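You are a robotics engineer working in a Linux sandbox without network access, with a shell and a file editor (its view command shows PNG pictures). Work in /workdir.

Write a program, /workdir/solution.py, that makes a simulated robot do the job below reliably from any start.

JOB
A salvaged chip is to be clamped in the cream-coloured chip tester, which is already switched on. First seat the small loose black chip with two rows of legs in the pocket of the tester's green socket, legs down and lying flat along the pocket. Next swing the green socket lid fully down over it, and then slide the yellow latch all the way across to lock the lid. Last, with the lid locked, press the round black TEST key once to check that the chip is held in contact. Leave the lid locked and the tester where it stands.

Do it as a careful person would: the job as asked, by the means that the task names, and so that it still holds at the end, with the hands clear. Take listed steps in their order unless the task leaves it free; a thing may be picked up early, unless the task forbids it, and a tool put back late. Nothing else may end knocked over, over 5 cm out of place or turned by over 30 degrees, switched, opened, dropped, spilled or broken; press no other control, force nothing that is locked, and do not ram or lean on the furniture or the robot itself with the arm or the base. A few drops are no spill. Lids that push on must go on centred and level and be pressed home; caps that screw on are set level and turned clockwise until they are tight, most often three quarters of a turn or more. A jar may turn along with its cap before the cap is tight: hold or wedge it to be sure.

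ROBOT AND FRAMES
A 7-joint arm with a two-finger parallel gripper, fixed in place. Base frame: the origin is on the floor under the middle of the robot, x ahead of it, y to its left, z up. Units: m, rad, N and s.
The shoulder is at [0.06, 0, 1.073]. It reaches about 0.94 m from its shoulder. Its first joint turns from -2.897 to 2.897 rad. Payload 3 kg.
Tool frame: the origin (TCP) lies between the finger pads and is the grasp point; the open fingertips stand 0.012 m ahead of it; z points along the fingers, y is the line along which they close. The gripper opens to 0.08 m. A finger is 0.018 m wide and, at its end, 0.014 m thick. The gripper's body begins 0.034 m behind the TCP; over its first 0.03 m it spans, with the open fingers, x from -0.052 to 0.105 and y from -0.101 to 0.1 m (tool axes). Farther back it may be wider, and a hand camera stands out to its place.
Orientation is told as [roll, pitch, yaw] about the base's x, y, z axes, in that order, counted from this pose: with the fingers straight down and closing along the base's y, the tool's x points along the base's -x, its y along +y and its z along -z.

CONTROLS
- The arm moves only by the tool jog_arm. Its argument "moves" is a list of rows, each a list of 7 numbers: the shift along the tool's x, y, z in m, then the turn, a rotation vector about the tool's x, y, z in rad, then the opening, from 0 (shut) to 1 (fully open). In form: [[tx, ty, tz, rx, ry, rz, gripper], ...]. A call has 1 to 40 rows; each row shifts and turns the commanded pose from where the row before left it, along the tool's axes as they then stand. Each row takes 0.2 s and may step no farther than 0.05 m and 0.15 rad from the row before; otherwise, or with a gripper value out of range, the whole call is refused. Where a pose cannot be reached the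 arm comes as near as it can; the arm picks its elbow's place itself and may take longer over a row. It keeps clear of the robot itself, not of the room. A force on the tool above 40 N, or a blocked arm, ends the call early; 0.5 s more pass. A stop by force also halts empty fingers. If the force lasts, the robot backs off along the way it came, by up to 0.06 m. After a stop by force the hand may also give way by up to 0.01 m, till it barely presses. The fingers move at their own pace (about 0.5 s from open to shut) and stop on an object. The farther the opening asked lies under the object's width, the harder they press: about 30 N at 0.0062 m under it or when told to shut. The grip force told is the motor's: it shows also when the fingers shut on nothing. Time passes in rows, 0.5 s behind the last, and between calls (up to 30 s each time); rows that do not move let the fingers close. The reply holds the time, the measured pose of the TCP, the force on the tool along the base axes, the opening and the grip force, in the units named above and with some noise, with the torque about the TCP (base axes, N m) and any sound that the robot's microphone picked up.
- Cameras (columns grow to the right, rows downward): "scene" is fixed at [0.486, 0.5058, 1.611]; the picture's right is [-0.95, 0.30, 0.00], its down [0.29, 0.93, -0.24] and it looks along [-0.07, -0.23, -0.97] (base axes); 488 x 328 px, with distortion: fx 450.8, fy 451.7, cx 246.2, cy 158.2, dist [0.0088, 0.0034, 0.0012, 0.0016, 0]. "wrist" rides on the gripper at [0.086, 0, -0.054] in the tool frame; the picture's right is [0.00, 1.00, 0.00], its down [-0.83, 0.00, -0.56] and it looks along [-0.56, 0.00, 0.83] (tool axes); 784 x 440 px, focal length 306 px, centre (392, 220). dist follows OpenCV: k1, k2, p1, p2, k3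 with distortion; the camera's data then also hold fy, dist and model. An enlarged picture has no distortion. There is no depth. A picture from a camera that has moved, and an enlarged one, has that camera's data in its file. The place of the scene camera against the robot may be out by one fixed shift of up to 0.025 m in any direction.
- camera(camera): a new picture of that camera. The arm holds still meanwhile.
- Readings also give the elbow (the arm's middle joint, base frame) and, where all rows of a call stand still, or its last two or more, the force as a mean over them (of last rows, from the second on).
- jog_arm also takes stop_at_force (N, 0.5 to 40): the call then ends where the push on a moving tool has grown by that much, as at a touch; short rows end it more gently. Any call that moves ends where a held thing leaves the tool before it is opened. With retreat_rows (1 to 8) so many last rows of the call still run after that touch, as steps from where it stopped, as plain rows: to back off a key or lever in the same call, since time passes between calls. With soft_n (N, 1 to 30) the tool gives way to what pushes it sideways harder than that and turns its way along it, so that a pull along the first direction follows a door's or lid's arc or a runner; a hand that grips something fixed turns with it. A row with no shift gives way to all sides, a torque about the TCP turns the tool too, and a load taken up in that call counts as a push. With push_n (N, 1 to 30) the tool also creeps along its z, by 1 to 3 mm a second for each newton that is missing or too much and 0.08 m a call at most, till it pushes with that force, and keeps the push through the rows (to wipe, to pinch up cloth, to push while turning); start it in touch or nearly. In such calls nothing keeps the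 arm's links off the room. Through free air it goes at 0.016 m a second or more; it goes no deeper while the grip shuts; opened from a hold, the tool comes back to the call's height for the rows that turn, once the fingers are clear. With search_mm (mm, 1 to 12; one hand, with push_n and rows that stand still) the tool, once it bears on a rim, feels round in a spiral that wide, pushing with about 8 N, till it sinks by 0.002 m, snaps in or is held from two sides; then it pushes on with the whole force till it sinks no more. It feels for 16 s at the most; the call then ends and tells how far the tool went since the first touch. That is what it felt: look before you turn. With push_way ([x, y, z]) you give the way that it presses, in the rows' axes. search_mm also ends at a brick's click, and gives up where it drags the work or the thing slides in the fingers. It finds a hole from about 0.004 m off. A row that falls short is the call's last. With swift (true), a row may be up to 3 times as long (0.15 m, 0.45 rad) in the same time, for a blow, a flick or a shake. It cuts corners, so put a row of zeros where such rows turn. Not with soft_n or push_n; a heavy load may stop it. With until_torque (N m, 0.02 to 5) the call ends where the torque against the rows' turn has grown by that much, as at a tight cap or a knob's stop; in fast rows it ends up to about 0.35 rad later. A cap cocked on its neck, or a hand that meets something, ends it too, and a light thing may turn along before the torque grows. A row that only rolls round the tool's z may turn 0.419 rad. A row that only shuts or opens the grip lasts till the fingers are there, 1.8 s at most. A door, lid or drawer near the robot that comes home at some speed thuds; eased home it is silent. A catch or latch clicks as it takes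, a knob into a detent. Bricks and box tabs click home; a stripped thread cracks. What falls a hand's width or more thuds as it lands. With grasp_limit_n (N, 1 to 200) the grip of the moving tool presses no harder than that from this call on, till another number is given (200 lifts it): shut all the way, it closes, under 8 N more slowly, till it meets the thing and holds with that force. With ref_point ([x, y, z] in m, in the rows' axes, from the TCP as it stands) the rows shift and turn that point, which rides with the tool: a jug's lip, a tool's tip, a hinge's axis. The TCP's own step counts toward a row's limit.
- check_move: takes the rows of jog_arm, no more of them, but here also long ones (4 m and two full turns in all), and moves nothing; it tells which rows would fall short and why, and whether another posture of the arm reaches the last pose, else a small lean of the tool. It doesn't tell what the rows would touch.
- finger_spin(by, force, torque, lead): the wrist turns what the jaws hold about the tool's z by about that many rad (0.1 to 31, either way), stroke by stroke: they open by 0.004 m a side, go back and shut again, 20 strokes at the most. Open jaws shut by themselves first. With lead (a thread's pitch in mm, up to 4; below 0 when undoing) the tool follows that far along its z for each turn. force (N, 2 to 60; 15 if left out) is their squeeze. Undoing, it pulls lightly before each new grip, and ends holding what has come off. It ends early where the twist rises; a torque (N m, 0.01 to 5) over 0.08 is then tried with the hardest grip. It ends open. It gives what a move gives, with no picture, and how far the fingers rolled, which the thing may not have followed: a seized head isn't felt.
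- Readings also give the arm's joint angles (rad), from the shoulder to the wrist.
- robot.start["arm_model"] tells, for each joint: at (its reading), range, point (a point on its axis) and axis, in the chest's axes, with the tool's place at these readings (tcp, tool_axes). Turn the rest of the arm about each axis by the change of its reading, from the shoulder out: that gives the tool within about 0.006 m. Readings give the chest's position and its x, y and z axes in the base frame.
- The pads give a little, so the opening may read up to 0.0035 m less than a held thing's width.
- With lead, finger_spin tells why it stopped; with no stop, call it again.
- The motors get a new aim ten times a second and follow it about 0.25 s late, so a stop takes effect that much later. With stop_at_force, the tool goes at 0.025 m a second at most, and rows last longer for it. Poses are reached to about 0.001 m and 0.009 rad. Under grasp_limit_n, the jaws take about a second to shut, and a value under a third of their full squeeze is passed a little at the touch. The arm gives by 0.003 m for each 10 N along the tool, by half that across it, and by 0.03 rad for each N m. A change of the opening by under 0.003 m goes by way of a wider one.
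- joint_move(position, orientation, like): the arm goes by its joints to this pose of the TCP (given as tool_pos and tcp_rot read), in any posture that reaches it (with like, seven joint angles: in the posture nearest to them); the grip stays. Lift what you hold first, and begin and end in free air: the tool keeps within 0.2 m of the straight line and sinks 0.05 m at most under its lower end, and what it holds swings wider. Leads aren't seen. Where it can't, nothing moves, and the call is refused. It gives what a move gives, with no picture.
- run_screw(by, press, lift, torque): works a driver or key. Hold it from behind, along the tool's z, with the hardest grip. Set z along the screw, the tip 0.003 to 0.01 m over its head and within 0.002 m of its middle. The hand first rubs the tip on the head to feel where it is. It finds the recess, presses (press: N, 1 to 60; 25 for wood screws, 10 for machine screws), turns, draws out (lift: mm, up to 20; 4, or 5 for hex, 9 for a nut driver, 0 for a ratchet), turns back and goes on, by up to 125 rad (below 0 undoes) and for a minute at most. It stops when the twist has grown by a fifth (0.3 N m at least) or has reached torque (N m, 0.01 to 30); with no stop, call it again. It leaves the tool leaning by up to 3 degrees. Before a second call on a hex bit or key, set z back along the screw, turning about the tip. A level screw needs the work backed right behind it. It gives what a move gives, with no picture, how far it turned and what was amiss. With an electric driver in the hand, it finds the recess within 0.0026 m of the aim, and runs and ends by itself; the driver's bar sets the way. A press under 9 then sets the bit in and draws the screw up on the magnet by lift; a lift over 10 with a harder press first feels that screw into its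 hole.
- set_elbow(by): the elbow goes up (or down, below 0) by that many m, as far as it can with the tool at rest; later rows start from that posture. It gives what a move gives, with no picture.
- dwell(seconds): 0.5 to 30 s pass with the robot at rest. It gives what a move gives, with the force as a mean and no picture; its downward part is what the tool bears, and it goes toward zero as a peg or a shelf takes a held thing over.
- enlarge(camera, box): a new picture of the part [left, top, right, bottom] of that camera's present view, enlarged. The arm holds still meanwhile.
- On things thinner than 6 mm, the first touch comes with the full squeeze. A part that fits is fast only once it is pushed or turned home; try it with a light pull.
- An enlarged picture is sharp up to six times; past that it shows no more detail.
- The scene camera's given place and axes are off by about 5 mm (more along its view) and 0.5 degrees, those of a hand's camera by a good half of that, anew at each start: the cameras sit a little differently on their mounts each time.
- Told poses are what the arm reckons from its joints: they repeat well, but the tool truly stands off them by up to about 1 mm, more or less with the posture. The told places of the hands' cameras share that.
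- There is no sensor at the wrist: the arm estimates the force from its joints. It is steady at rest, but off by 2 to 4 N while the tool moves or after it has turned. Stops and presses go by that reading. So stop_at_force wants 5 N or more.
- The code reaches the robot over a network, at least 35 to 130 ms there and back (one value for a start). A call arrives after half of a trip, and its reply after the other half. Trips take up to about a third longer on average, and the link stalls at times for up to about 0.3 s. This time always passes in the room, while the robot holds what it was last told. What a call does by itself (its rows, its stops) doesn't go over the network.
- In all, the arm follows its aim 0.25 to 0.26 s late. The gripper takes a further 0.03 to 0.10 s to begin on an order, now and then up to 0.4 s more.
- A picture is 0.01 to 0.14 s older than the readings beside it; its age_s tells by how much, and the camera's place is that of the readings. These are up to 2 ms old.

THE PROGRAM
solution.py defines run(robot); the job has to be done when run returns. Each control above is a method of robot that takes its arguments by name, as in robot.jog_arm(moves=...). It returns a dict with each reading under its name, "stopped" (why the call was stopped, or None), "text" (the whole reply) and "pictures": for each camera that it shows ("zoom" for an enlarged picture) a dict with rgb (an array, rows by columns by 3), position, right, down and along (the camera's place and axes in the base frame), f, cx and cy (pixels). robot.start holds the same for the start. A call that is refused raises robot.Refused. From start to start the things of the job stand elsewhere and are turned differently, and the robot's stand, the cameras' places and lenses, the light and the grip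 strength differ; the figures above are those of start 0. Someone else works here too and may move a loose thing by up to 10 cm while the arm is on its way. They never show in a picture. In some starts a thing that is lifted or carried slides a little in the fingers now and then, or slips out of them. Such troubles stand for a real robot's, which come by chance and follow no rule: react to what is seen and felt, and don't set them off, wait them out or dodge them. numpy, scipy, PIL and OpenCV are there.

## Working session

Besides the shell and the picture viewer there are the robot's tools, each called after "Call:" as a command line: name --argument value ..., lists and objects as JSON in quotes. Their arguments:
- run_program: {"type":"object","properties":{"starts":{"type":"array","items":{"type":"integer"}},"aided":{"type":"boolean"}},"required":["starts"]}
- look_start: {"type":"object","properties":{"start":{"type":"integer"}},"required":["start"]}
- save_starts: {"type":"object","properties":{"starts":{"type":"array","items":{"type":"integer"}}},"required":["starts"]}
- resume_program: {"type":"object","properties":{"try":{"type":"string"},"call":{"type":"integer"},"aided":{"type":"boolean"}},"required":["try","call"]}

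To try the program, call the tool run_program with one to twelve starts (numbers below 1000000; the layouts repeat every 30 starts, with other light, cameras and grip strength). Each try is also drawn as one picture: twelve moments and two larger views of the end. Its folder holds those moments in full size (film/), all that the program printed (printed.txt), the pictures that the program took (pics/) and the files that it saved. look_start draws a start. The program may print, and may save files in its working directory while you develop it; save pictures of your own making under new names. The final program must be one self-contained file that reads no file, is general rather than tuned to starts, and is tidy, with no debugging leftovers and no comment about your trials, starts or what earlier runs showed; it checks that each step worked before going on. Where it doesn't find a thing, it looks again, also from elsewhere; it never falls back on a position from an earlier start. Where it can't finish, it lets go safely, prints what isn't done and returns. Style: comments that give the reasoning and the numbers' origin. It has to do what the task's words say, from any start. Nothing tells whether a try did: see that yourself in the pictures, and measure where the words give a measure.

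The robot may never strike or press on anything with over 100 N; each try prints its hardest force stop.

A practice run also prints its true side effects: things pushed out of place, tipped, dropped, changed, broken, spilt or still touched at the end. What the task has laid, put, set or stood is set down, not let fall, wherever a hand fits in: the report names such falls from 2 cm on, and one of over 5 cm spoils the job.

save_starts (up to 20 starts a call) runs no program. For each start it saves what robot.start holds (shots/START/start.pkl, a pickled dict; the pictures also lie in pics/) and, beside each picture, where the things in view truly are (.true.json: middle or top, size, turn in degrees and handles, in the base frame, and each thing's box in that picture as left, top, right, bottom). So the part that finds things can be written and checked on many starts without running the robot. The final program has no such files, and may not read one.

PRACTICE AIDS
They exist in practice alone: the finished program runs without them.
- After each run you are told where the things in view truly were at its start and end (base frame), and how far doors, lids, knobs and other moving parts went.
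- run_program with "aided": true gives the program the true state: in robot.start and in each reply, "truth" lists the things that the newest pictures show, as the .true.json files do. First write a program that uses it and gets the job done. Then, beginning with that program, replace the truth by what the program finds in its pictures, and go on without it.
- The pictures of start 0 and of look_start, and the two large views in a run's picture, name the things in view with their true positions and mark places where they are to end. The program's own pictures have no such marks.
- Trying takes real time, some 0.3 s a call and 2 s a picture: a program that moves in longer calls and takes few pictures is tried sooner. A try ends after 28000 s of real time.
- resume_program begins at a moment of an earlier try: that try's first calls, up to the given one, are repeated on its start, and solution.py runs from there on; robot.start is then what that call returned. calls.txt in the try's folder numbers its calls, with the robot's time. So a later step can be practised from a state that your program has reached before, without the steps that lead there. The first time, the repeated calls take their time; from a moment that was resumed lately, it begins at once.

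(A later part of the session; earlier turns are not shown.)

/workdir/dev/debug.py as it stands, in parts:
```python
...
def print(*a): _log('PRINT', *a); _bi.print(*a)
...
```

Call:
run_program --starts '[301,332,365,398,430,463,495,528,560,593,626,659]'

```text
start 301: the program ran to its end; ended at 171 s after 115 calls; force stops 0; side effects: none; picture: runs/035_start301/film.png
truly, at the start (base frame, m): logic chip middle [0.512, 0.269, 0.743], turned 172.0 degrees; test socket top [0.545, 0.35, 0.774], turned -90.0 degrees; test socket lid middle [0.567, 0.35, 0.806], turned to 100.0 degrees (shut 0.0, open 100.0); test socket latch middle [0.526, 0.383, 0.785], slid to 0.0 (shut 0.007, open 0.0); test key middle [0.488, 0.315, 0.776], slid to -0.0 (shut 0.0, open 0.002); supply trimmer middle [0.546, 0.306, 0.777], turned to 120.0 degrees (shut 0.0, open 240.0); chip tester switch middle [0.485, 0.375, 0.779], slid to 0.01 (shut 0.0, open 0.01); chip tester middle [0.54, 0.35, 0.763], turned -90.0 degrees
truly, at the end (base frame, m): test socket top [0.545, 0.349, 0.774], turned -90.0 degrees; test socket lid middle [0.538, 0.349, 0.783], turned to -0.0 degrees (shut 0.0, open 100.0); test socket latch middle [0.526, 0.375, 0.785], slid to 0.007 (shut 0.007, open 0.0); test key middle [0.488, 0.314, 0.776], slid to -0.0 (shut 0.0, open 0.002); supply trimmer middle [0.546, 0.305, 0.777], turned to 120.0 degrees (shut 0.0, open 240.0); chip tester switch middle [0.485, 0.374, 0.779], slid to 0.01 (shut 0.0, open 0.01); chip tester middle [0.54, 0.349, 0.763], turned -90.0 degrees; hot plate dial middle [0.806, 0.25, 0.771], turned to 0.0 degrees (shut 0.0, open 180.0); spare circuit board middle [0.69, 0.645, 0.761], turned -90.0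 degrees; dusty filter middle [0.878, 0.52, 0.848], turned -90.0 degrees; fume fan switch middle [0.855, 0.49, 0.759], slid to 0.0 (shut 0.0, open 0.01); hot plate middle [0.88, 0.29, 0.781], turned -90.0 degrees; perfboard middle [0.824, 0.55, 0.741], turned -90.0 degrees; fume fan middle [0.9, 0.52, 0.821], turned -90.0 degrees; green pump nozzle middle [0.679, 0.732, 0.75], turned -3.0 degrees; hot plate cord middle [0.961, 0.402, 0.75]
truly, parts that move: test socket lid turns from 0 (shut) to 100 (open) degrees: 100 at the start, -0 to 100 on the way, -0 at the end; test socket latch slides from 7 (shut) to 0 (open) mm: 0 at the start, 0 to 7 on the way, 7 at the end; test key slides from 0 (shut) to 2 (open) mm: -0 at the start, -0 to -0 on the way, -0 at the end; supply trimmer turns from 0 (shut) to 240 (open) degrees: 120 at the start, 120 to 120 on the way, 120 at the end; chip tester switch slides from 0 (shut) to 10 (open) mm: 10 at the start, 10 to 10 on the way, 10 at the end; hot plate dial turns from 0 (shut) to 180 (open) degrees: 0 at the start, 0 to 0 on the way, 0 at the end; multimeter dial turns from 0 (shut) to 120 (open) degrees: 0 at the start, 0 to 0 on the way, 0 at the end; fume fan switch slides from 0 (shut) to 10 (open) mm: 0 at the start, 0 to 0 on the way, 0 at the end
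Done: find the tester.
Done: seat the chip.
Done: shut the lid.
Done: lock the latch.
Done: check the contact with TEST.

start 332: the program ran to its end; ended at 55 s after 34 calls; force stops 0; side effects: none; picture: runs/035_start332/film.png
truly, at the start (base frame, m): logic chip middle [0.779, 0.474, 0.743], turned 146.0 degrees; test socket top [0.645, 0.4, 0.774], turned -90.0 degrees; test socket lid middle [0.667, 0.4, 0.806], turned to 100.0 degrees (shut 0.0, open 100.0); test socket latch middle [0.626, 0.433, 0.785], slid to 0.0 (shut 0.007, open 0.0); test key middle [0.588, 0.365, 0.776], slid to -0.0 (shut 0.0, open 0.002); used perfboard middle [0.74, -0.15, 0.741], turned -90.0 degrees; red test lead middle [0.794, -0.018, 0.747]; black test lead middle [0.795, 0.067, 0.747]
truly, at the end (base frame, m): logic chip middle [0.83, 0.508, 0.743], turned 144.0 degrees; test socket top [0.645, 0.4, 0.774], turned -90.0 degrees; test socket lid middle [0.667, 0.4, 0.806], turned to 100.0 degrees (shut 0.0, open 100.0); test socket latch middle [0.626, 0.433, 0.785], slid to 0.0 (shut 0.007, open 0.0); test key middle [0.588, 0.365, 0.776], slid to -0.0 (shut 0.0, open 0.002); supply trimmer middle [0.646, 0.356, 0.777], turned to 120.0 degrees (shut 0.0, open 240.0); chip tester middle [0.64, 0.4, 0.763], turned -90.0 degrees; chip tester switch middle [0.585, 0.425, 0.779], slid to 0.01 (shut 0.0, open 0.01); hot plate dial middle [0.907, 0.3, 0.771], turned to 0.0 degrees (shut 0.0, open 180.0); small blue board middle [0.924, 0.465, 0.742], turned -84.0 degrees; hot plate middle [0.98, 0.34, 0.781], turned -90.0 degrees; fume fan switch middle [0.955, 0.54, 0.759], slid to 0.0 (shut 0.0, open 0.01); spare circuit board middle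 [0.79, 0.695, 0.761], turned -90.0 degrees; dusty filter middle [0.978, 0.57, 0.848], turned -90.0 degrees; perfboard middle [0.924, 0.6, 0.741], turned -90.0 degrees; fume fan middle [1.0, 0.57, 0.821], turned -90.0 degrees
truly, parts that move: test socket lid turns from 0 (shut) to 100 (open) degrees: 100 at the start, 100 to 100 on the way, 100 at the end; test socket latch slides from 7 (shut) to 0 (open) mm: 0 at the start, 0 to 0 on the way, 0 at the end; test key slides from 0 (shut) to 2 (open) mm: -0 at the start, -0 to -0 on the way, -0 at the end; supply trimmer turns from 0 (shut) to 240 (open) degrees: 120 at the start, 120 to 120 on the way, 120 at the end; chip tester switch slides from 0 (shut) to 10 (open) mm: 10 at the start, 10 to 10 on the way, 10 at the end; hot plate dial turns from 0 (shut) to 180 (open) degrees: 0 at the start, 0 to 0 on the way, 0 at the end; fume fan switch slides from 0 (shut) to 10 (open) mm: 0 at the start, 0 to 0 on the way, 0 at the end
Done: find the tester.
Once more: the chip no longer lies where it did.
Stopped: the hand cannot get at the chip. Not done: seat the chip, shut the lid, lock the latch, check the contact with TEST.

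start 365: the program ran to its end; ended at 179 s after 117 calls; force stops 0; side effects: none; picture: runs/035_start365/film.png
truly, at the start (base frame, m): logic chip middle [0.697, 0.38, 0.743], turned -158.0 degrees; test socket top [0.595, 0.35, 0.774], turned -90.0 degrees; test socket lid middle [0.617, 0.35, 0.806], turned to 100.0 degrees (shut 0.0, open 100.0); test socket latch middle [0.576, 0.383, 0.785], slid to 0.0 (shut 0.007, open 0.0); test key middle [0.538, 0.315, 0.776], slid to -0.0 (shut 0.0, open 0.002); chip tester switch middle [0.535, 0.375, 0.779], slid to 0.01 (shut 0.0, open 0.01); supply trimmer middle [0.596, 0.306, 0.777], turned to 120.0 degrees (shut 0.0, open 240.0); chip tester middle [0.59, 0.35, 0.763], turned -90.0 degrees
truly, at the end (base frame, m): test socket top [0.595, 0.349, 0.774], turned -90.0 degrees; test socket lid middle [0.587, 0.349, 0.783], turned to -0.0 degrees (shut 0.0, open 100.0); test socket latch middle [0.576, 0.375, 0.785], slid to 0.007 (shut 0.007, open 0.0); test key middle [0.538, 0.314, 0.776], slid to -0.0 (shut 0.0, open 0.002); supply trimmer middle [0.596, 0.305, 0.777], turned to 120.0 degrees (shut 0.0, open 240.0); chip tester switch middle [0.535, 0.374, 0.779], slid to 0.01 (shut 0.0, open 0.01); chip tester middle [0.59, 0.349, 0.763], turned -90.0 degrees; hot plate dial middle [0.856, 0.25, 0.771], turned to 0.0 degrees (shut 0.0, open 180.0); small blue board middle [0.874, 0.415, 0.742], turned -84.0 degrees; spare circuit board middle [0.74, 0.645, 0.761], turned -90.0 degrees; dusty filter middle [0.928, 0.52, 0.848], turned -90.0 degrees; fume fan switch middle [0.905, 0.49, 0.759], slid to 0.0 (shut 0.0, open 0.01); hot plate middle [0.93, 0.29, 0.781], turned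 -90.0 degrees; perfboard middle [0.874, 0.55, 0.741], turned -90.0 degrees; fume fan middle [0.95, 0.52, 0.821], turned -90.0 degrees; green pump nozzle middle [0.729, 0.732, 0.75], turned -3.0 degrees
truly, parts that move: test socket lid turns from 0 (shut) to 100 (open) degrees: 100 at the start, -0 to 100 on the way, -0 at the end; test socket latch slides from 7 (shut) to 0 (open) mm: 0 at the start, 0 to 7 on the way, 7 at the end; test key slides from 0 (shut) to 2 (open) mm: -0 at the start, -0 to -0 on the way, -0 at the end; chip tester switch slides from 0 (shut) to 10 (open) mm: 10 at the start, 10 to 10 on the way, 10 at the end; supply trimmer turns from 0 (shut) to 240 (open) degrees: 120 at the start, 120 to 120 on the way, 120 at the end; hot plate dial turns from 0 (shut) to 180 (open) degrees: 0 at the start, 0 to 0 on the way, 0 at the end; fume fan switch slides from 0 (shut) to 10 (open) mm: 0 at the start, 0 to 0 on the way, 0 at the end
Done: find the tester.
Done: seat the chip.
Done: shut the lid.
Done: lock the latch.
Done: check the contact with TEST.

start 398: the program ran to its end; ended at 186 s after 131 calls; force stops 0; side effects: none; picture: runs/035_start398/film.png
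truly, at the start (base frame, m): logic chip middle [0.532, 0.675, 0.743], turned 103.0 degrees; test socket top [0.595, 0.35, 0.774], turned -90.0 degrees; test socket lid middle [0.617, 0.35, 0.806], turned to 100.0 degrees (shut 0.0, open 100.0); test socket latch middle [0.576, 0.383, 0.785], slid to 0.0 (shut 0.007, open 0.0); test key middle [0.538, 0.315, 0.776], slid to -0.0 (shut 0.0, open 0.002); chip tester switch middle [0.535, 0.375, 0.779], slid to 0.01 (shut 0.0, open 0.01); chip tester middle [0.59, 0.35, 0.763], turned -90.0 degrees
truly, at the end (base frame, m): test socket top [0.595, 0.35, 0.774], turned -90.0 degrees; test socket lid middle [0.588, 0.35, 0.783], turned to -0.0 degrees (shut 0.0, open 100.0); test socket latch middle [0.576, 0.376, 0.785], slid to 0.007 (shut 0.007, open 0.0); test key middle [0.538, 0.315, 0.776], slid to -0.0 (shut 0.0, open 0.002); supply trimmer middle [0.596, 0.306, 0.777], turned to 120.0 degrees (shut 0.0, open 240.0); chip tester switch middle [0.535, 0.375, 0.779], slid to 0.01 (shut 0.0, open 0.01); chip tester middle [0.59, 0.35, 0.763], turned -90.0 degrees; hot plate dial middle [0.856, 0.25, 0.771], turned to 0.0 degrees (shut 0.0, open 180.0); small blue board middle [0.874, 0.415, 0.742], turned -84.0 degrees; spare circuit board middle [0.74, 0.645, 0.761], turned -90.0 degrees; dusty filter middle [0.928, 0.52, 0.848], turned -90.0 degrees; fume fan switch middle [0.905, 0.49, 0.759], slid to 0.0 (shut 0.0, open 0.01); perfboard middle [0.874, 0.55, 0.741], turned -90.0 degrees; hot plate middle [0.93, 0.29, 0.781], turned -90.0 degrees; fume fan middle [0.95, 0.52, 0.821], turned -90.0 degrees; green pump nozzle middle [0.729, 0.732, 0.75], turned -3.0 degrees
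truly, parts that move: test socket lid turns from 0 (shut) to 100 (open) degrees: 100 at the start, -0 to 100 on the way, -0 at the end; test socket latch slides from 7 (shut) to 0 (open) mm: 0 at the start, 0 to 7 on the way, 7 at the end; test key slides from 0 (shut) to 2 (open) mm: -0 at the start, -0 to -0 on the way, -0 at the end; chip tester switch slides from 0 (shut) to 10 (open) mm: 10 at the start, 10 to 10 on the way, 10 at the end; hot plate dial turns from 0 (shut) to 180 (open) degrees: 0 at the start, 0 to 0 on the way, 0 at the end; fume fan switch slides from 0 (shut) to 10 (open) mm: 0 at the start, 0 to 0 on the way, 0 at the end; supply trimmer turns from 0 (shut) to 240 (open) degrees: 120 at the start, 120 to 120 on the way, 120 at the end; green pump release button slides from 0 (shut) to 2 (open) mm: -0 at the start, -0 to -0 on the way, -0 at the end
Done: find the tester.
Done: seat the chip.
Done: shut the lid.
Done: lock the latch.
Done: check the contact with TEST.

start 430: the program ran to its end; ended at 199 s after 135 calls; force stops 0; side effects: none; picture: runs/035_start430/film.png
truly, at the start (base frame, m): logic chip middle [0.878, -0.076, 0.743], turned -172.0 degrees; test socket top [0.668, -0.173, 0.774], turned -135.0 degrees; test socket lid middle [0.684, -0.189, 0.806], turned to 100.0 degrees (shut 0.0, open 100.0); test socket latch middle [0.678, -0.136, 0.785], slid to 0.0 (shut 0.007, open 0.0); test key middle [0.603, -0.158, 0.776], slid to -0.0 (shut 0.0, open 0.002); black test lead middle [0.539, -0.514, 0.747]; red test lead middle [0.479, -0.574, 0.747]; used perfboard middle [0.346, -0.629, 0.741], turned -135.0 degrees; 1 amp fuse middle [0.417, -0.686, 0.747], turned -135.0 degrees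; chip tester middle [0.665, -0.17, 0.763], turned -135.0 degrees; chip tester switch middle [0.643, -0.113, 0.779], slid to 0.01 (shut 0.0, open 0.01); black probe middle [0.649, -0.579, 0.747], turned -135.0 degrees
truly, at the end (base frame, m): test socket top [0.668, -0.173, 0.774], turned -135.0 degrees; test socket lid middle [0.663, -0.168, 0.783], turned to -0.0 degrees (shut 0.0, open 100.0); test socket latch middle [0.673, -0.141, 0.785], slid to 0.007 (shut 0.007, open 0.0); test key middle [0.603, -0.158, 0.776], slid to -0.0 (shut 0.0, open 0.002); supply trimmer middle [0.638, -0.205, 0.777], turned to 120.0 degrees (shut 0.0, open 240.0); chip tester switch middle [0.643, -0.113, 0.779], slid to 0.01 (shut 0.0, open 0.01); chip tester middle [0.665, -0.17, 0.763], turned -135.0 degrees; hot plate dial middle [0.782, -0.429, 0.771], turned to 0.0 degrees (shut 0.0, open 180.0); small blue board middle [0.911, -0.325, 0.742], turned -129.0 degrees; spare circuit board middle [0.979, -0.067, 0.761], turned -135.0 degrees; dusty filter middle [1.024, -0.288, 0.848], turned -135.0 degrees; fume fan switch middle [0.986, -0.293, 0.759], slid to 0.0 (shut 0.0, open 0.01); hot plate middle [0.863, -0.453, 0.781], turned -135.0 degrees; perfboard middle [1.007, -0.229, 0.741], turned -135.0 degrees; fume fan middle [1.039, -0.304, 0.821], turned -135.0 degrees; green pump nozzle middle [1.033, 0.002, 0.75], turned -48.0 degrees
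truly, parts that move: test socket lid turns from 0 (shut) to 100 (open) degrees: 100 at the start, -0 to 100 on the way, -0 at the end; test socket latch slides from 7 (shut) to 0 (open) mm: 0 at the start, 0 to 7 on the way, 7 at the end; test key slides from 0 (shut) to 2 (open) mm: -0 at the start, -0 to -0 on the way, -0 at the end; chip tester switch slides from 0 (shut) to 10 (open) mm: 10 at the start, 10 to 10 on the way, 10 at the end; hot plate dial turns from 0 (shut) to 180 (open) degrees: 0 at the start, 0 to 0 on the way, 0 at the end; fume fan switch slides from 0 (shut) to 10 (open) mm: 0 at the start, 0 to 0 on the way, 0 at the end; supply trimmer turns from 0 (shut) to 240 (open) degrees: 120 at the start, 120 to 120 on the way, 120 at the end; green pump release button slides from 0 (shut) to 2 (open) mm: -0 at the start, -0 to -0 on the way, -0 at the end
Done: find the tester.
Once more: the chip no longer lies where it did.
Done: seat the chip.
Done: shut the lid.
Done: lock the latch.
Done: check the contact with TEST.

start 463: the program ran to its end; ended at 142 s after 97 calls; force stops 0; side effects: none; picture: runs/035_start463/film.png
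truly, at the start (base frame, m): logic chip middle [0.659, 0.425, 0.743], turned 125.0 degrees; test socket top [0.545, 0.4, 0.774], turned -90.0 degrees; test socket lid middle [0.567, 0.4, 0.806], turned to 100.0 degrees (shut 0.0, open 100.0); test socket latch middle [0.526, 0.433, 0.785], slid to 0.0 (shut 0.007, open 0.0); test key middle [0.488, 0.365, 0.776], slid to -0.0 (shut 0.0, open 0.002); supply trimmer middle [0.546, 0.356, 0.777], turned to 120.0 degrees (shut 0.0, open 240.0); chip tester switch middle [0.485, 0.425, 0.779], slid to 0.01 (shut 0.0, open 0.01); chip tester middle [0.54, 0.4, 0.763], turned -90.0 degrees; black test lead middle [0.695, 0.067, 0.747]
truly, at the end (base frame, m): test socket top [0.545, 0.399, 0.774], turned -90.0 degrees; test socket lid middle [0.538, 0.399, 0.783], turned to -0.0 degrees (shut 0.0, open 100.0); test socket latch middle [0.526, 0.425, 0.785], slid to 0.007 (shut 0.007, open 0.0); test key middle [0.488, 0.364, 0.776], slid to -0.0 (shut 0.0, open 0.002); supply trimmer middle [0.546, 0.355, 0.777], turned to 120.0 degrees (shut 0.0, open 240.0); chip tester switch middle [0.485, 0.424, 0.779], slid to 0.01 (shut 0.0, open 0.01); chip tester middle [0.54, 0.399, 0.763], turned -90.0 degrees; hot plate dial middle [0.807, 0.3, 0.771], turned to 0.0 degrees (shut 0.0, open 180.0); small blue board middle [0.824, 0.465, 0.742], turned -84.0 degrees; spare circuit board middle [0.69, 0.695, 0.761], turned -90.0 degrees; dusty filter middle [0.878, 0.57, 0.848], turned -90.0 degrees; fume fan switch middle [0.855, 0.54, 0.759], slid to 0.0 (shut 0.0, open 0.01); hot plate middle [0.88, 0.34, 0.781], turned -90.0 degrees; perfboard middle [0.824, 0.6, 0.741], turned -90.0 degrees; fume fan middle [0.9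, 0.57, 0.821], turned -90.0 degrees; green pump nozzle middle [0.679, 0.782, 0.75], turned -3.0 degrees
truly, parts that move: test socket lid turns from 0 (shut) to 100 (open) degrees: 100 at the start, -0 to 100 on the way, -0 at the end; test socket latch slides from 7 (shut) to 0 (open) mm: 0 at the start, 0 to 7 on the way, 7 at the end; test key slides from 0 (shut) to 2 (open) mm: -0 at the start, -0 to -0 on the way, -0 at the end; supply trimmer turns from 0 (shut) to 240 (open) degrees: 120 at the start, 120 to 120 on the way, 120 at the end; chip tester switch slides from 0 (shut) to 10 (open) mm: 10 at the start, 10 to 10 on the way, 10 at the end; hot plate dial turns from 0 (shut) to 180 (open) degrees: 0 at the start, 0 to 0 on the way, 0 at the end; fume fan switch slides from 0 (shut) to 10 (open) mm: 0 at the start, 0 to 0 on the way, 0 at the end
Done: find the tester.
Done: seat the chip.
Done: shut the lid.
Done: lock the latch.
Done: check the contact with TEST.

start 495: the program ran to its end; ended at 210 s after 137 calls; force stops 0; side effects: none; picture: runs/035_start495/film.png
truly, at the start (base frame, m): logic chip middle [0.535, 0.441, 0.743], turned 42.0 degrees; test socket top [0.595, 0.35, 0.774], turned -90.0 degrees; test socket lid middle [0.617, 0.35, 0.806], turned to 100.0 degrees (shut 0.0, open 100.0); test socket latch middle [0.576, 0.383, 0.785], slid to 0.0 (shut 0.007, open 0.0); test key middle [0.538, 0.315, 0.776], slid to -0.0 (shut 0.0, open 0.002); chip tester switch middle [0.535, 0.375, 0.779], slid to 0.01 (shut 0.0, open 0.01); chip tester middle [0.59, 0.35, 0.763], turned -90.0 degrees; supply trimmer middle [0.596, 0.306, 0.777], turned to 120.0 degrees (shut 0.0, open 240.0)
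truly, at the end (base frame, m): test socket top [0.595, 0.35, 0.774], turned -90.0 degrees; test socket lid middle [0.588, 0.35, 0.783], turned to -0.0 degrees (shut 0.0, open 100.0); test socket latch middle [0.576, 0.376, 0.785], slid to 0.007 (shut 0.007, open 0.0); test key middle [0.538, 0.315, 0.776], slid to -0.0 (shut 0.0, open 0.002); supply trimmer middle [0.596, 0.306, 0.777], turned to 120.0 degrees (shut 0.0, open 240.0); chip tester switch middle [0.535, 0.375, 0.779], slid to 0.01 (shut 0.0, open 0.01); chip tester middle [0.59, 0.35, 0.763], turned -90.0 degrees; hot plate dial middle [0.856, 0.25, 0.771], turned to 0.0 degrees (shut 0.0, open 180.0); small blue board middle [0.874, 0.415, 0.742], turned -84.0 degrees; spare circuit board middle [0.74, 0.645, 0.761], turned -90.0 degrees; dusty filter middle [0.928, 0.52, 0.848], turned -90.0 degrees; fume fan switch middle [0.905, 0.49, 0.759], slid to 0.0 (shut 0.0, open 0.01); perfboard middle [0.874, 0.55, 0.741], turned -90.0 degrees; hot plate middle [0.93, 0.29, 0.781], turned -90.0 degrees; fume fan middle [0.95, 0.52, 0.821], turned -90.0 degrees; green pump nozzle middle [0.729, 0.732, 0.75], turned -3.0 degrees
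truly, parts that move: test socket lid turns from 0 (shut) to 100 (open) degrees: 100 at the start, -0 to 100 on the way, -0 at the end; test socket latch slides from 7 (shut) to 0 (open) mm: 0 at the start, 0 to 7 on the way, 7 at the end; test key slides from 0 (shut) to 2 (open) mm: -0 at the start, -0 to -0 on the way, -0 at the end; chip tester switch slides from 0 (shut) to 10 (open) mm: 10 at the start, 10 to 10 on the way, 10 at the end; supply trimmer turns from 0 (shut) to 240 (open) degrees: 120 at the start, 120 to 120 on the way, 120 at the end; hot plate dial turns from 0 (shut) to 180 (open) degrees: 0 at the start, 0 to 0 on the way, 0 at the end; fume fan switch slides from 0 (shut) to 10 (open) mm: 0 at the start, 0 to 0 on the way, 0 at the end
Done: find the tester.
Once more: the chip no longer lies where it did.
Done: seat the chip.
Done: shut the lid.
Done: lock the latch.
Done: check the contact with TEST.

start 528: the program ran to its end; ended at 203 s after 130 calls; force stops 0; side effects: none; picture: runs/035_start528/film.png
truly, at the start (base frame, m): logic chip middle [0.674, 0.588, 0.743], turned -28.0 degrees; test socket top [0.595, 0.4, 0.774], turned -90.0 degrees; test socket lid middle [0.617, 0.4, 0.806], turned to 100.0 degrees (shut 0.0, open 100.0); test socket latch middle [0.576, 0.433, 0.785], slid to 0.0 (shut 0.007, open 0.0); test key middle [0.538, 0.365, 0.776], slid to -0.0 (shut 0.0, open 0.002); supply trimmer middle [0.596, 0.356, 0.777], turned to 120.0 degrees (shut 0.0, open 240.0); chip tester switch middle [0.535, 0.425, 0.779], slid to 0.01 (shut 0.0, open 0.01); chip tester middle [0.59, 0.4, 0.763], turned -90.0 degrees; black test lead middle [0.745, 0.067, 0.747]
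truly, at the end (base frame, m): test socket top [0.595, 0.399, 0.774], turned -90.0 degrees; test socket lid middle [0.588, 0.399, 0.783], turned to -0.0 degrees (shut 0.0, open 100.0); test socket latch middle [0.576, 0.425, 0.785], slid to 0.007 (shut 0.007, open 0.0); test key middle [0.538, 0.364, 0.776], slid to -0.0 (shut 0.0, open 0.002); supply trimmer middle [0.596, 0.355, 0.777], turned to 120.0 degrees (shut 0.0, open 240.0); chip tester switch middle [0.535, 0.424, 0.779], slid to 0.01 (shut 0.0, open 0.01); chip tester middle [0.59, 0.399, 0.763], turned -90.0 degrees; hot plate dial middle [0.857, 0.3, 0.771], turned to 0.0 degrees (shut 0.0, open 180.0); small blue board middle [0.874, 0.465, 0.742], turned -84.0 degrees; spare circuit board middle [0.74, 0.695, 0.761], turned -90.0 degrees; dusty filter middle [0.928, 0.57, 0.848], turned -90.0 degrees; fume fan switch middle [0.905, 0.54, 0.759], slid to 0.0 (shut 0.0, open 0.01); hot plate middle [0.93, 0.34, 0.781], turned -90.0 degrees; perfboard middle [0.874, 0.6, 0.741], turned -90.0 degrees; fume fan middle [0.95, 0.57, 0.821], turned -90.0 degrees; green pump nozzle middle [0.729, 0.782, 0.75], turned -3.0 degrees
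truly, parts that move: test socket lid turns from 0 (shut) to 100 (open) degrees: 100 at the start, -0 to 100 on the way, -0 at the end; test socket latch slides from 7 (shut) to 0 (open) mm: 0 at the start, 0 to 7 on the way, 7 at the end; test key slides from 0 (shut) to 2 (open) mm: -0 at the start, -0 to -0 on the way, -0 at the end; supply trimmer turns from 0 (shut) to 240 (open) degrees: 120 at the start, 120 to 120 on the way, 120 at the end; chip tester switch slides from 0 (shut) to 10 (open) mm: 10 at the start, 10 to 10 on the way, 10 at the end; hot plate dial turns from 0 (shut) to 180 (open) degrees: 0 at the start, 0 to 0 on the way, 0 at the end; fume fan switch slides from 0 (shut) to 10 (open) mm: 0 at the start, 0 to 0 on the way, 0 at the end
Done: find the tester.
Done: seat the chip.
Done: shut the lid.
Done: lock the latch.
Done: check the contact with TEST.

start 560: the program ran to its end; ended at 267 s after 172 calls; force stops 0; side effects: none; picture: runs/035_start560/film.png
truly, at the start (base frame, m): logic chip middle [0.602, 0.678, 0.743], turned 172.0 degrees; test socket top [0.645, 0.3, 0.774], turned -90.0 degrees; test socket lid middle [0.667, 0.3, 0.806], turned to 100.0 degrees (shut 0.0, open 100.0); test socket latch middle [0.626, 0.333, 0.785], slid to 0.0 (shut 0.007, open 0.0); test key middle [0.588, 0.265, 0.776], slid to -0.0 (shut 0.0, open 0.002); chip tester switch middle [0.585, 0.325, 0.779], slid to 0.01 (shut 0.0, open 0.01); supply trimmer middle [0.646, 0.256, 0.777], turned to 120.0 degrees (shut 0.0, open 240.0); chip tester middle [0.64, 0.3, 0.763], turned -90.0 degrees
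truly, at the end (base frame, m): test socket top [0.645, 0.299, 0.774], turned -90.0 degrees; test socket lid middle [0.638, 0.299, 0.783], turned to -0.0 degrees (shut 0.0, open 100.0); test socket latch middle [0.626, 0.325, 0.785], slid to 0.007 (shut 0.007, open 0.0); test key middle [0.588, 0.264, 0.776], slid to -0.0 (shut 0.0, open 0.002); supply trimmer middle [0.646, 0.255, 0.777], turned to 120.0 degrees (shut 0.0, open 240.0); chip tester switch middle [0.585, 0.324, 0.779], slid to 0.01 (shut 0.0, open 0.01); chip tester middle [0.64, 0.299, 0.763], turned -90.0 degrees; hot plate dial middle [0.906, 0.2, 0.771], turned to 0.0 degrees (shut 0.0, open 180.0); small blue board middle [0.924, 0.365, 0.742], turned -84.0 degrees; spare circuit board middle [0.79, 0.595, 0.761], turned -90.0 degrees; dusty filter middle [0.978, 0.47, 0.848], turned -90.0 degrees; fume fan switch middle [0.955, 0.44, 0.759], slid to 0.0 (shut 0.0, open 0.01); perfboard middle [0.924, 0.5, 0.741], turned -90.0 degrees; hot plate middle [0.98, 0.24, 0.781], turned -90.0 degrees; fume fan middle [1.0, 0.47, 0.821], turned -90.0 degrees; green pump nozzle middle [0.779, 0.682, 0.75], turned -3.0 degrees
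truly, parts that move: test socket lid turns from 0 (shut) to 100 (open) degrees: 100 at the start, -0 to 100 on the way, -0 at the end; test socket latch slides from 7 (shut) to 0 (open) mm: 0 at the start, 0 to 7 on the way, 7 at the end; test key slides from 0 (shut) to 2 (open) mm: -0 at the start, -0 to -0 on the way, -0 at the end; chip tester switch slides from 0 (shut) to 10 (open) mm: 10 at the start, 10 to 10 on the way, 10 at the end; supply trimmer turns from 0 (shut) to 240 (open) degrees: 120 at the start, 120 to 120 on the way, 120 at the end; hot plate dial turns from 0 (shut) to 180 (open) degrees: 0 at the start, 0 to 0 on the way, 0 at the end; fume fan switch slides from 0 (shut) to 10 (open) mm: 0 at the start, 0 to 0 on the way, 0 at the end; green pump plunger slides from 0 (shut) to 26 (open) mm: -0 at the start, -0 to -0 on the way, -0 at the end
Done: find the tester.
Once more: the chip no longer lies where it did.
Once more: the chip has slipped out of the fingers.
Done: seat the chip.
Done: shut the lid.
Done: lock the latch.
Done: check the contact with TEST.

start 593: the program ran to its end; ended at 298 s after 200 calls; force stops 0; side effects: none; picture: runs/035_start593/film.png
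truly, at the start (base frame, m): logic chip middle [0.561, 0.667, 0.743], turned 177.0 degrees; test socket top [0.545, 0.4, 0.774], turned -90.0 degrees; test socket lid middle [0.567, 0.4, 0.806], turned to 100.0 degrees (shut 0.0, open 100.0); test socket latch middle [0.526, 0.433, 0.785], slid to 0.0 (shut 0.007, open 0.0); test key middle [0.488, 0.365, 0.776], slid to -0.0 (shut 0.0, open 0.002); chip tester switch middle [0.485, 0.425, 0.779], slid to 0.01 (shut 0.0, open 0.01); supply trimmer middle [0.546, 0.356, 0.777], turned to 120.0 degrees (shut 0.0, open 240.0); chip tester middle [0.54, 0.4, 0.763], turned -90.0 degrees
truly, at the end (base frame, m): test socket top [0.545, 0.399, 0.774], turned -90.0 degrees; test socket lid middle [0.538, 0.399, 0.783], turned to -0.0 degrees (shut 0.0, open 100.0); test socket latch middle [0.526, 0.425, 0.785], slid to 0.007 (shut 0.007, open 0.0); test key middle [0.488, 0.364, 0.776], slid to -0.0 (shut 0.0, open 0.002); supply trimmer middle [0.546, 0.355, 0.777], turned to 120.0 degrees (shut 0.0, open 240.0); chip tester switch middle [0.485, 0.424, 0.779], slid to 0.01 (shut 0.0, open 0.01); chip tester middle [0.54, 0.399, 0.763], turned -90.0 degrees; hot plate dial middle [0.807, 0.3, 0.771], turned to 0.0 degrees (shut 0.0, open 180.0); small blue board middle [0.824, 0.465, 0.742], turned -84.0 degrees; spare circuit board middle [0.69, 0.695, 0.761], turned -90.0 degrees; dusty filter middle [0.878, 0.57, 0.848], turned -90.0 degrees; fume fan switch middle [0.855, 0.54, 0.759], slid to 0.0 (shut 0.0, open 0.01); perfboard middle [0.824, 0.6, 0.741], turned -90.0 degrees; hot plate middle [0.88, 0.34, 0.781], turned -90.0 degrees; fume fan middle [0.9, 0.57, 0.821], turned -90.0 degrees; green pump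 nozzle middle [0.679, 0.782, 0.75], turned -3.0 degrees
truly, parts that move: test socket lid turns from 0 (shut) to 100 (open) degrees: 100 at the start, -0 to 100 on the way, -0 at the end; test socket latch slides from 7 (shut) to 0 (open) mm: 0 at the start, 0 to 7 on the way, 7 at the end; test key slides from 0 (shut) to 2 (open) mm: -0 at the start, -0 to -0 on the way, -0 at the end; chip tester switch slides from 0 (shut) to 10 (open) mm: 10 at the start, 10 to 10 on the way, 10 at the end; supply trimmer turns from 0 (shut) to 240 (open) degrees: 120 at the start, 120 to 120 on the way, 120 at the end; hot plate dial turns from 0 (shut) to 180 (open) degrees: 0 at the start, 0 to 0 on the way, 0 at the end; fume fan switch slides from 0 (shut) to 10 (open) mm: 0 at the start, 0 to 0 on the way, 0 at the end
Done: find the tester.
Once more: the chip no longer lies where it did.
Done: seat the chip.
Done: shut the lid.
Done: lock the latch.
Done: check the contact with TEST.

start 626: the program ran to its end; ended at 209 s after 152 calls; force stops 0; side effects: none; picture: runs/035_start626/film.png
truly, at the start (base frame, m): logic chip middle [0.611, 0.508, 0.743], turned -45.0 degrees; test socket top [0.595, 0.4, 0.774], turned -90.0 degrees; test socket lid middle [0.617, 0.4, 0.806], turned to 100.0 degrees (shut 0.0, open 100.0); test socket latch middle [0.576, 0.433, 0.785], slid to 0.0 (shut 0.007, open 0.0); test key middle [0.538, 0.365, 0.776], slid to -0.0 (shut 0.0, open 0.002); chip tester switch middle [0.535, 0.425, 0.779], slid to 0.01 (shut 0.0, open 0.01); supply trimmer middle [0.596, 0.356, 0.777], turned to 120.0 degrees (shut 0.0, open 240.0); chip tester middle [0.59, 0.4, 0.763], turned -90.0 degrees
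truly, at the end (base frame, m): test socket top [0.595, 0.399, 0.774], turned -90.0 degrees; test socket lid middle [0.588, 0.399, 0.783], turned to -0.0 degrees (shut 0.0, open 100.0); test socket latch middle [0.576, 0.425, 0.785], slid to 0.007 (shut 0.007, open 0.0); test key middle [0.538, 0.364, 0.776], slid to -0.0 (shut 0.0, open 0.002); supply trimmer middle [0.596, 0.355, 0.777], turned to 120.0 degrees (shut 0.0, open 240.0); chip tester switch middle [0.535, 0.424, 0.779], slid to 0.01 (shut 0.0, open 0.01); chip tester middle [0.59, 0.399, 0.763], turned -90.0 degrees; hot plate dial middle [0.857, 0.3, 0.771], turned to 0.0 degrees (shut 0.0, open 180.0); small blue board middle [0.874, 0.465, 0.742], turned -84.0 degrees; spare circuit board middle [0.74, 0.695, 0.761], turned -90.0 degrees; dusty filter middle [0.928, 0.57, 0.848], turned -90.0 degrees; fume fan switch middle [0.905, 0.54, 0.759], slid to 0.0 (shut 0.0, open 0.01); hot plate middle [0.93, 0.34, 0.781], turned -90.0 degrees; perfboard middle [0.874, 0.6, 0.741], turned -90.0 degrees; fume fan middle [0.95, 0.57, 0.821], turned -90.0 degrees; green pump nozzle middle [0.729, 0.782, 0.75], turned -3.0 degrees
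truly, parts that move: test socket lid turns from 0 (shut) to 100 (open) degrees: 100 at the start, -0 to 100 on the way, -0 at the end; test socket latch slides from 7 (shut) to 0 (open) mm: 0 at the start, 0 to 7 on the way, 7 at the end; test key slides from 0 (shut) to 2 (open) mm: -0 at the start, -0 to -0 on the way, -0 at the end; chip tester switch slides from 0 (shut) to 10 (open) mm: 10 at the start, 10 to 10 on the way, 10 at the end; supply trimmer turns from 0 (shut) to 240 (open) degrees: 120 at the start, 120 to 120 on the way, 120 at the end; hot plate dial turns from 0 (shut) to 180 (open) degrees: 0 at the start, 0 to 0 on the way, 0 at the end; fume fan switch slides from 0 (shut) to 10 (open) mm: 0 at the start, 0 to 0 on the way, 0 at the end; multimeter dial turns from 0 (shut) to 120 (open) degrees: 0 at the start, 0 to 0 on the way, 0 at the end
Done: find the tester.
Once more: the chip no longer lies where it did.
Once more: the chip has turned in the fingers.
Done: seat the chip.
Done: shut the lid.
Done: lock the latch.
Done: check the contact with TEST.

start 659: the program ran to its end; ended at 124 s after 88 calls; force stops 0; side effects: none; picture: runs/035_start659/film.png
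truly, at the start (base frame, m): logic chip middle [0.543, 0.615, 0.743], turned -58.0 degrees; test socket top [0.545, 0.4, 0.774], turned -90.0 degrees; test socket lid middle [0.567, 0.4, 0.806], turned to 100.0 degrees (shut 0.0, open 100.0); test socket latch middle [0.526, 0.433, 0.785], slid to 0.0 (shut 0.007, open 0.0); test key middle [0.488, 0.365, 0.776], slid to -0.0 (shut 0.0, open 0.002); supply trimmer middle [0.546, 0.356, 0.777], turned to 120.0 degrees (shut 0.0, open 240.0); chip tester switch middle [0.485, 0.425, 0.779], slid to 0.01 (shut 0.0, open 0.01); chip tester middle [0.54, 0.4, 0.763], turned -90.0 degrees; hot plate dial middle [0.807, 0.3, 0.771], turned to 0.0 degrees (shut 0.0, open 180.0); black test lead middle [0.695, 0.067, 0.747]
truly, at the end (base frame, m): test socket top [0.545, 0.399, 0.774], turned -90.0 degrees; test socket lid middle [0.538, 0.399, 0.783], turned to -0.0 degrees (shut 0.0, open 100.0); test socket latch middle [0.526, 0.426, 0.785], slid to 0.007 (shut 0.007, open 0.0); test key middle [0.488, 0.364, 0.776], slid to -0.0 (shut 0.0, open 0.002); supply trimmer middle [0.546, 0.355, 0.777], turned to 120.0 degrees (shut 0.0, open 240.0); chip tester switch middle [0.485, 0.424, 0.779], slid to 0.01 (shut 0.0, open 0.01); chip tester middle [0.54, 0.399, 0.763], turned -90.0 degrees; hot plate dial middle [0.807, 0.3, 0.771], turned to 0.0 degrees (shut 0.0, open 180.0); small blue board middle [0.824, 0.465, 0.742], turned -84.0 degrees; spare circuit board middle [0.69, 0.695, 0.761], turned -90.0 degrees; dusty filter middle [0.878, 0.57, 0.848], turned -90.0 degrees; fume fan switch middle [0.855, 0.54, 0.759], slid to 0.0 (shut 0.0, open 0.01); hot plate middle [0.88, 0.34, 0.781], turned -90.0 degrees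; perfboard middle [0.824, 0.6, 0.741], turned -90.0 degrees; fume fan middle [0.9, 0.57, 0.821], turned -90.0 degrees; green pump nozzle middle [0.679, 0.782, 0.75], turned -3.0 degrees
truly, parts that move: test socket lid turns from 0 (shut) to 100 (open) degrees: 100 at the start, -0 to 100 on the way, -0 at the end; test socket latch slides from 7 (shut) to 0 (open) mm: 0 at the start, 0 to 7 on the way, 7 at the end; test key slides from 0 (shut) to 2 (open) mm: -0 at the start, -0 to -0 on the way, -0 at the end; supply trimmer turns from 0 (shut) to 240 (open) degrees: 120 at the start, 120 to 120 on the way, 120 at the end; chip tester switch slides from 0 (shut) to 10 (open) mm: 10 at the start, 10 to 10 on the way, 10 at the end; hot plate dial turns from 0 (shut) to 180 (open) degrees: 0 at the start, 0 to 0 on the way, 0 at the end; fume fan switch slides from 0 (shut) to 10 (open) mm: 0 at the start, 0 to 0 on the way, 0 at the end; green pump release button slides from 0 (shut) to 2 (open) mm: -0 at the start, -0 to -0 on the way, -0 at the end
Done: find the tester.
Done: seat the chip.
Done: shut the lid.
Done: lock the latch.
Done: check the contact with TEST.
```

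```bash
cd /workdir
python - <<'E'
import numpy as np,glob,cv2
print('332: shoulder to chip',np.linalg.norm(np.array([.83,.508,.743])-[.06,0,1.073]).round(3),'moved',np.linalg.norm([.83-.779,.508-.474]).round(3))
ims=[]
for d in sorted(glob.glob('runs/035_*')):
    im=cv2.resize(cv2.imread(sorted(glob.glob(d+'/pics/*zoom.png'))[-1]),(470,264),interpolation=cv2.INTER_AREA)[::-1,::-1].copy()
    cv2.putText(im,d[-3:],(5,22),0,.8,(0,0,255),2);ims.append(im)
cv2.imwrite('dev/m.png',np.vstack([np.hstack(ims[i:i+3]) for i in range(0,12,3)]))
E
cmp solution.py dev/final_candidate.py && echo same
```

```text
332: shoulder to chip 0.98 moved 0.061
same
```

View /workdir/dev/m.png

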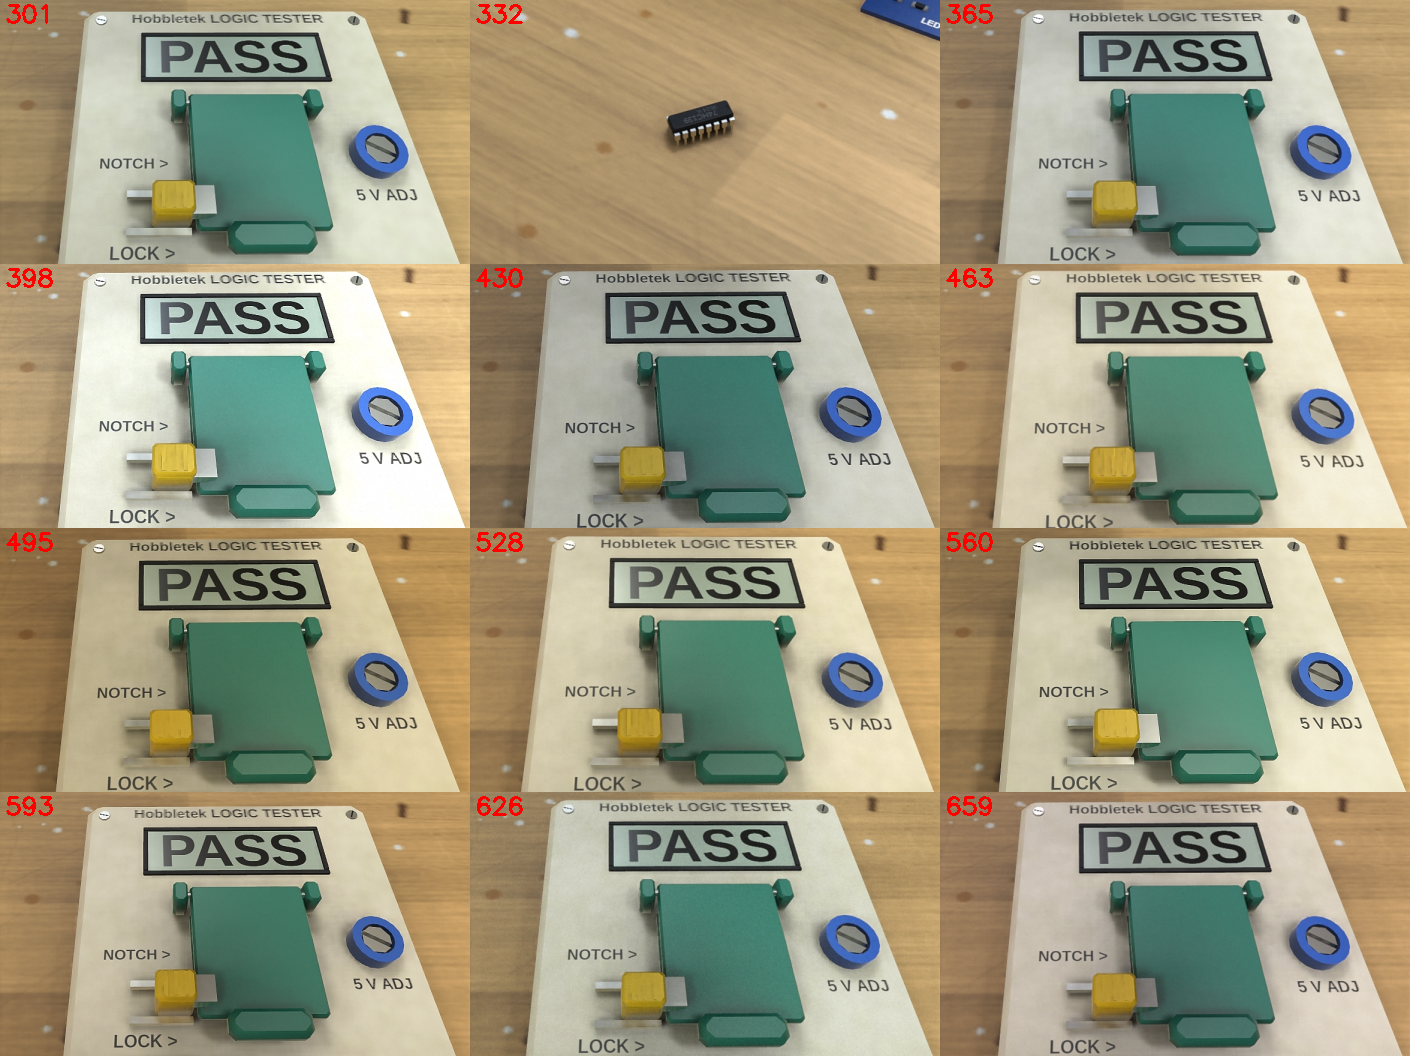

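View /workdir/runs/035_start560/film.png

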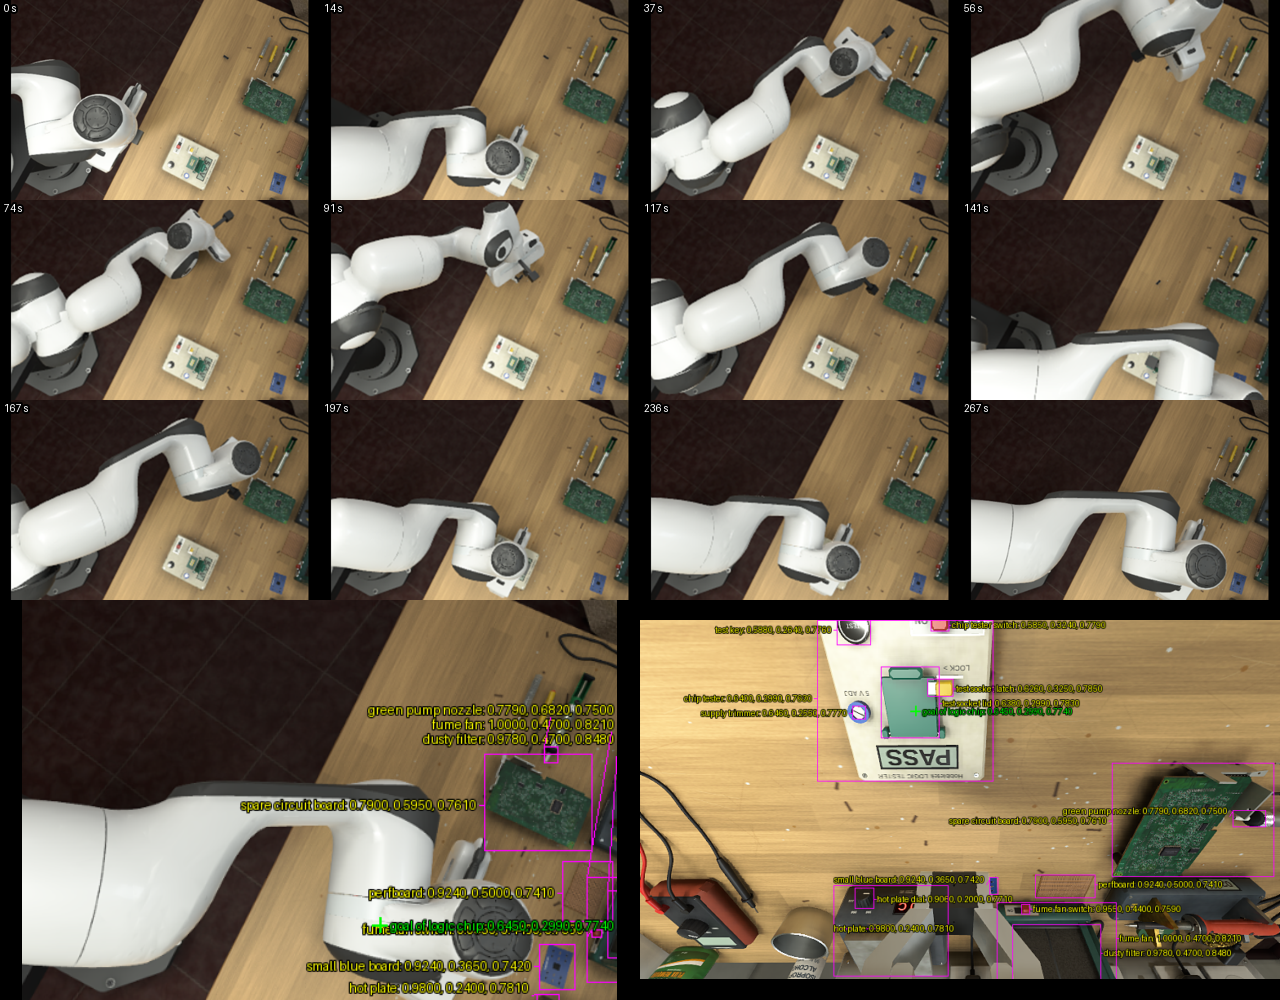

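```bash
cd /workdir && cmp solution.py dev/final_candidate.py && echo identical && wc -l solution.py && python3 -m py_compile solution.py && echo compiles && grep -nE "open\(|imwrite|\.save\(|pickle|np\.load|truth" solution.py; ls -la --time-style=full-iso solution.py; ls -dt --time-style=full-iso -l */ | head
```

```text
identical
1428 solution.py
compiles
713:    def open(self, gap, rows=3, **options):
720:        self.open(gap, 10, grasp_limit_n=force)
1098:        self.arm.open(FULL_GAP)
1169:        self.arm.open(grip.gap)
1182:            self.arm.open(grip.gap)
1210:        self.arm.open(self.arm.gap + 8 * MM)
1370:            self.arm.open(70 * MM)
1375:            self.arm.open(64 * MM)
-rw-r--r-- 1 agent agent 68492 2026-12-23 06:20:08.198696756 +0000 solution.py
drwxr-xr-x   2 agent agent 4096 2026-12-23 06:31:36.416252253 +0000 __pycache__/
drwxr-xr-x 145 agent agent 4096 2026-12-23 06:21:45.666700867 +0000 runs/
drwxr-xr-x   6 agent agent 4096 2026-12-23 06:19:55.714696230 +0000 dev/
drwxr-xr-x  52 agent agent 4096 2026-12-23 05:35:16.794583237 +0000 shots/
drwxr-xr-x   2 agent agent 4096 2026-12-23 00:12:21.989766040 +0000 pics/
drwxr-xr-x   3 agent agent 4096 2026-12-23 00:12:21.983754077 +0000 start0/
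```

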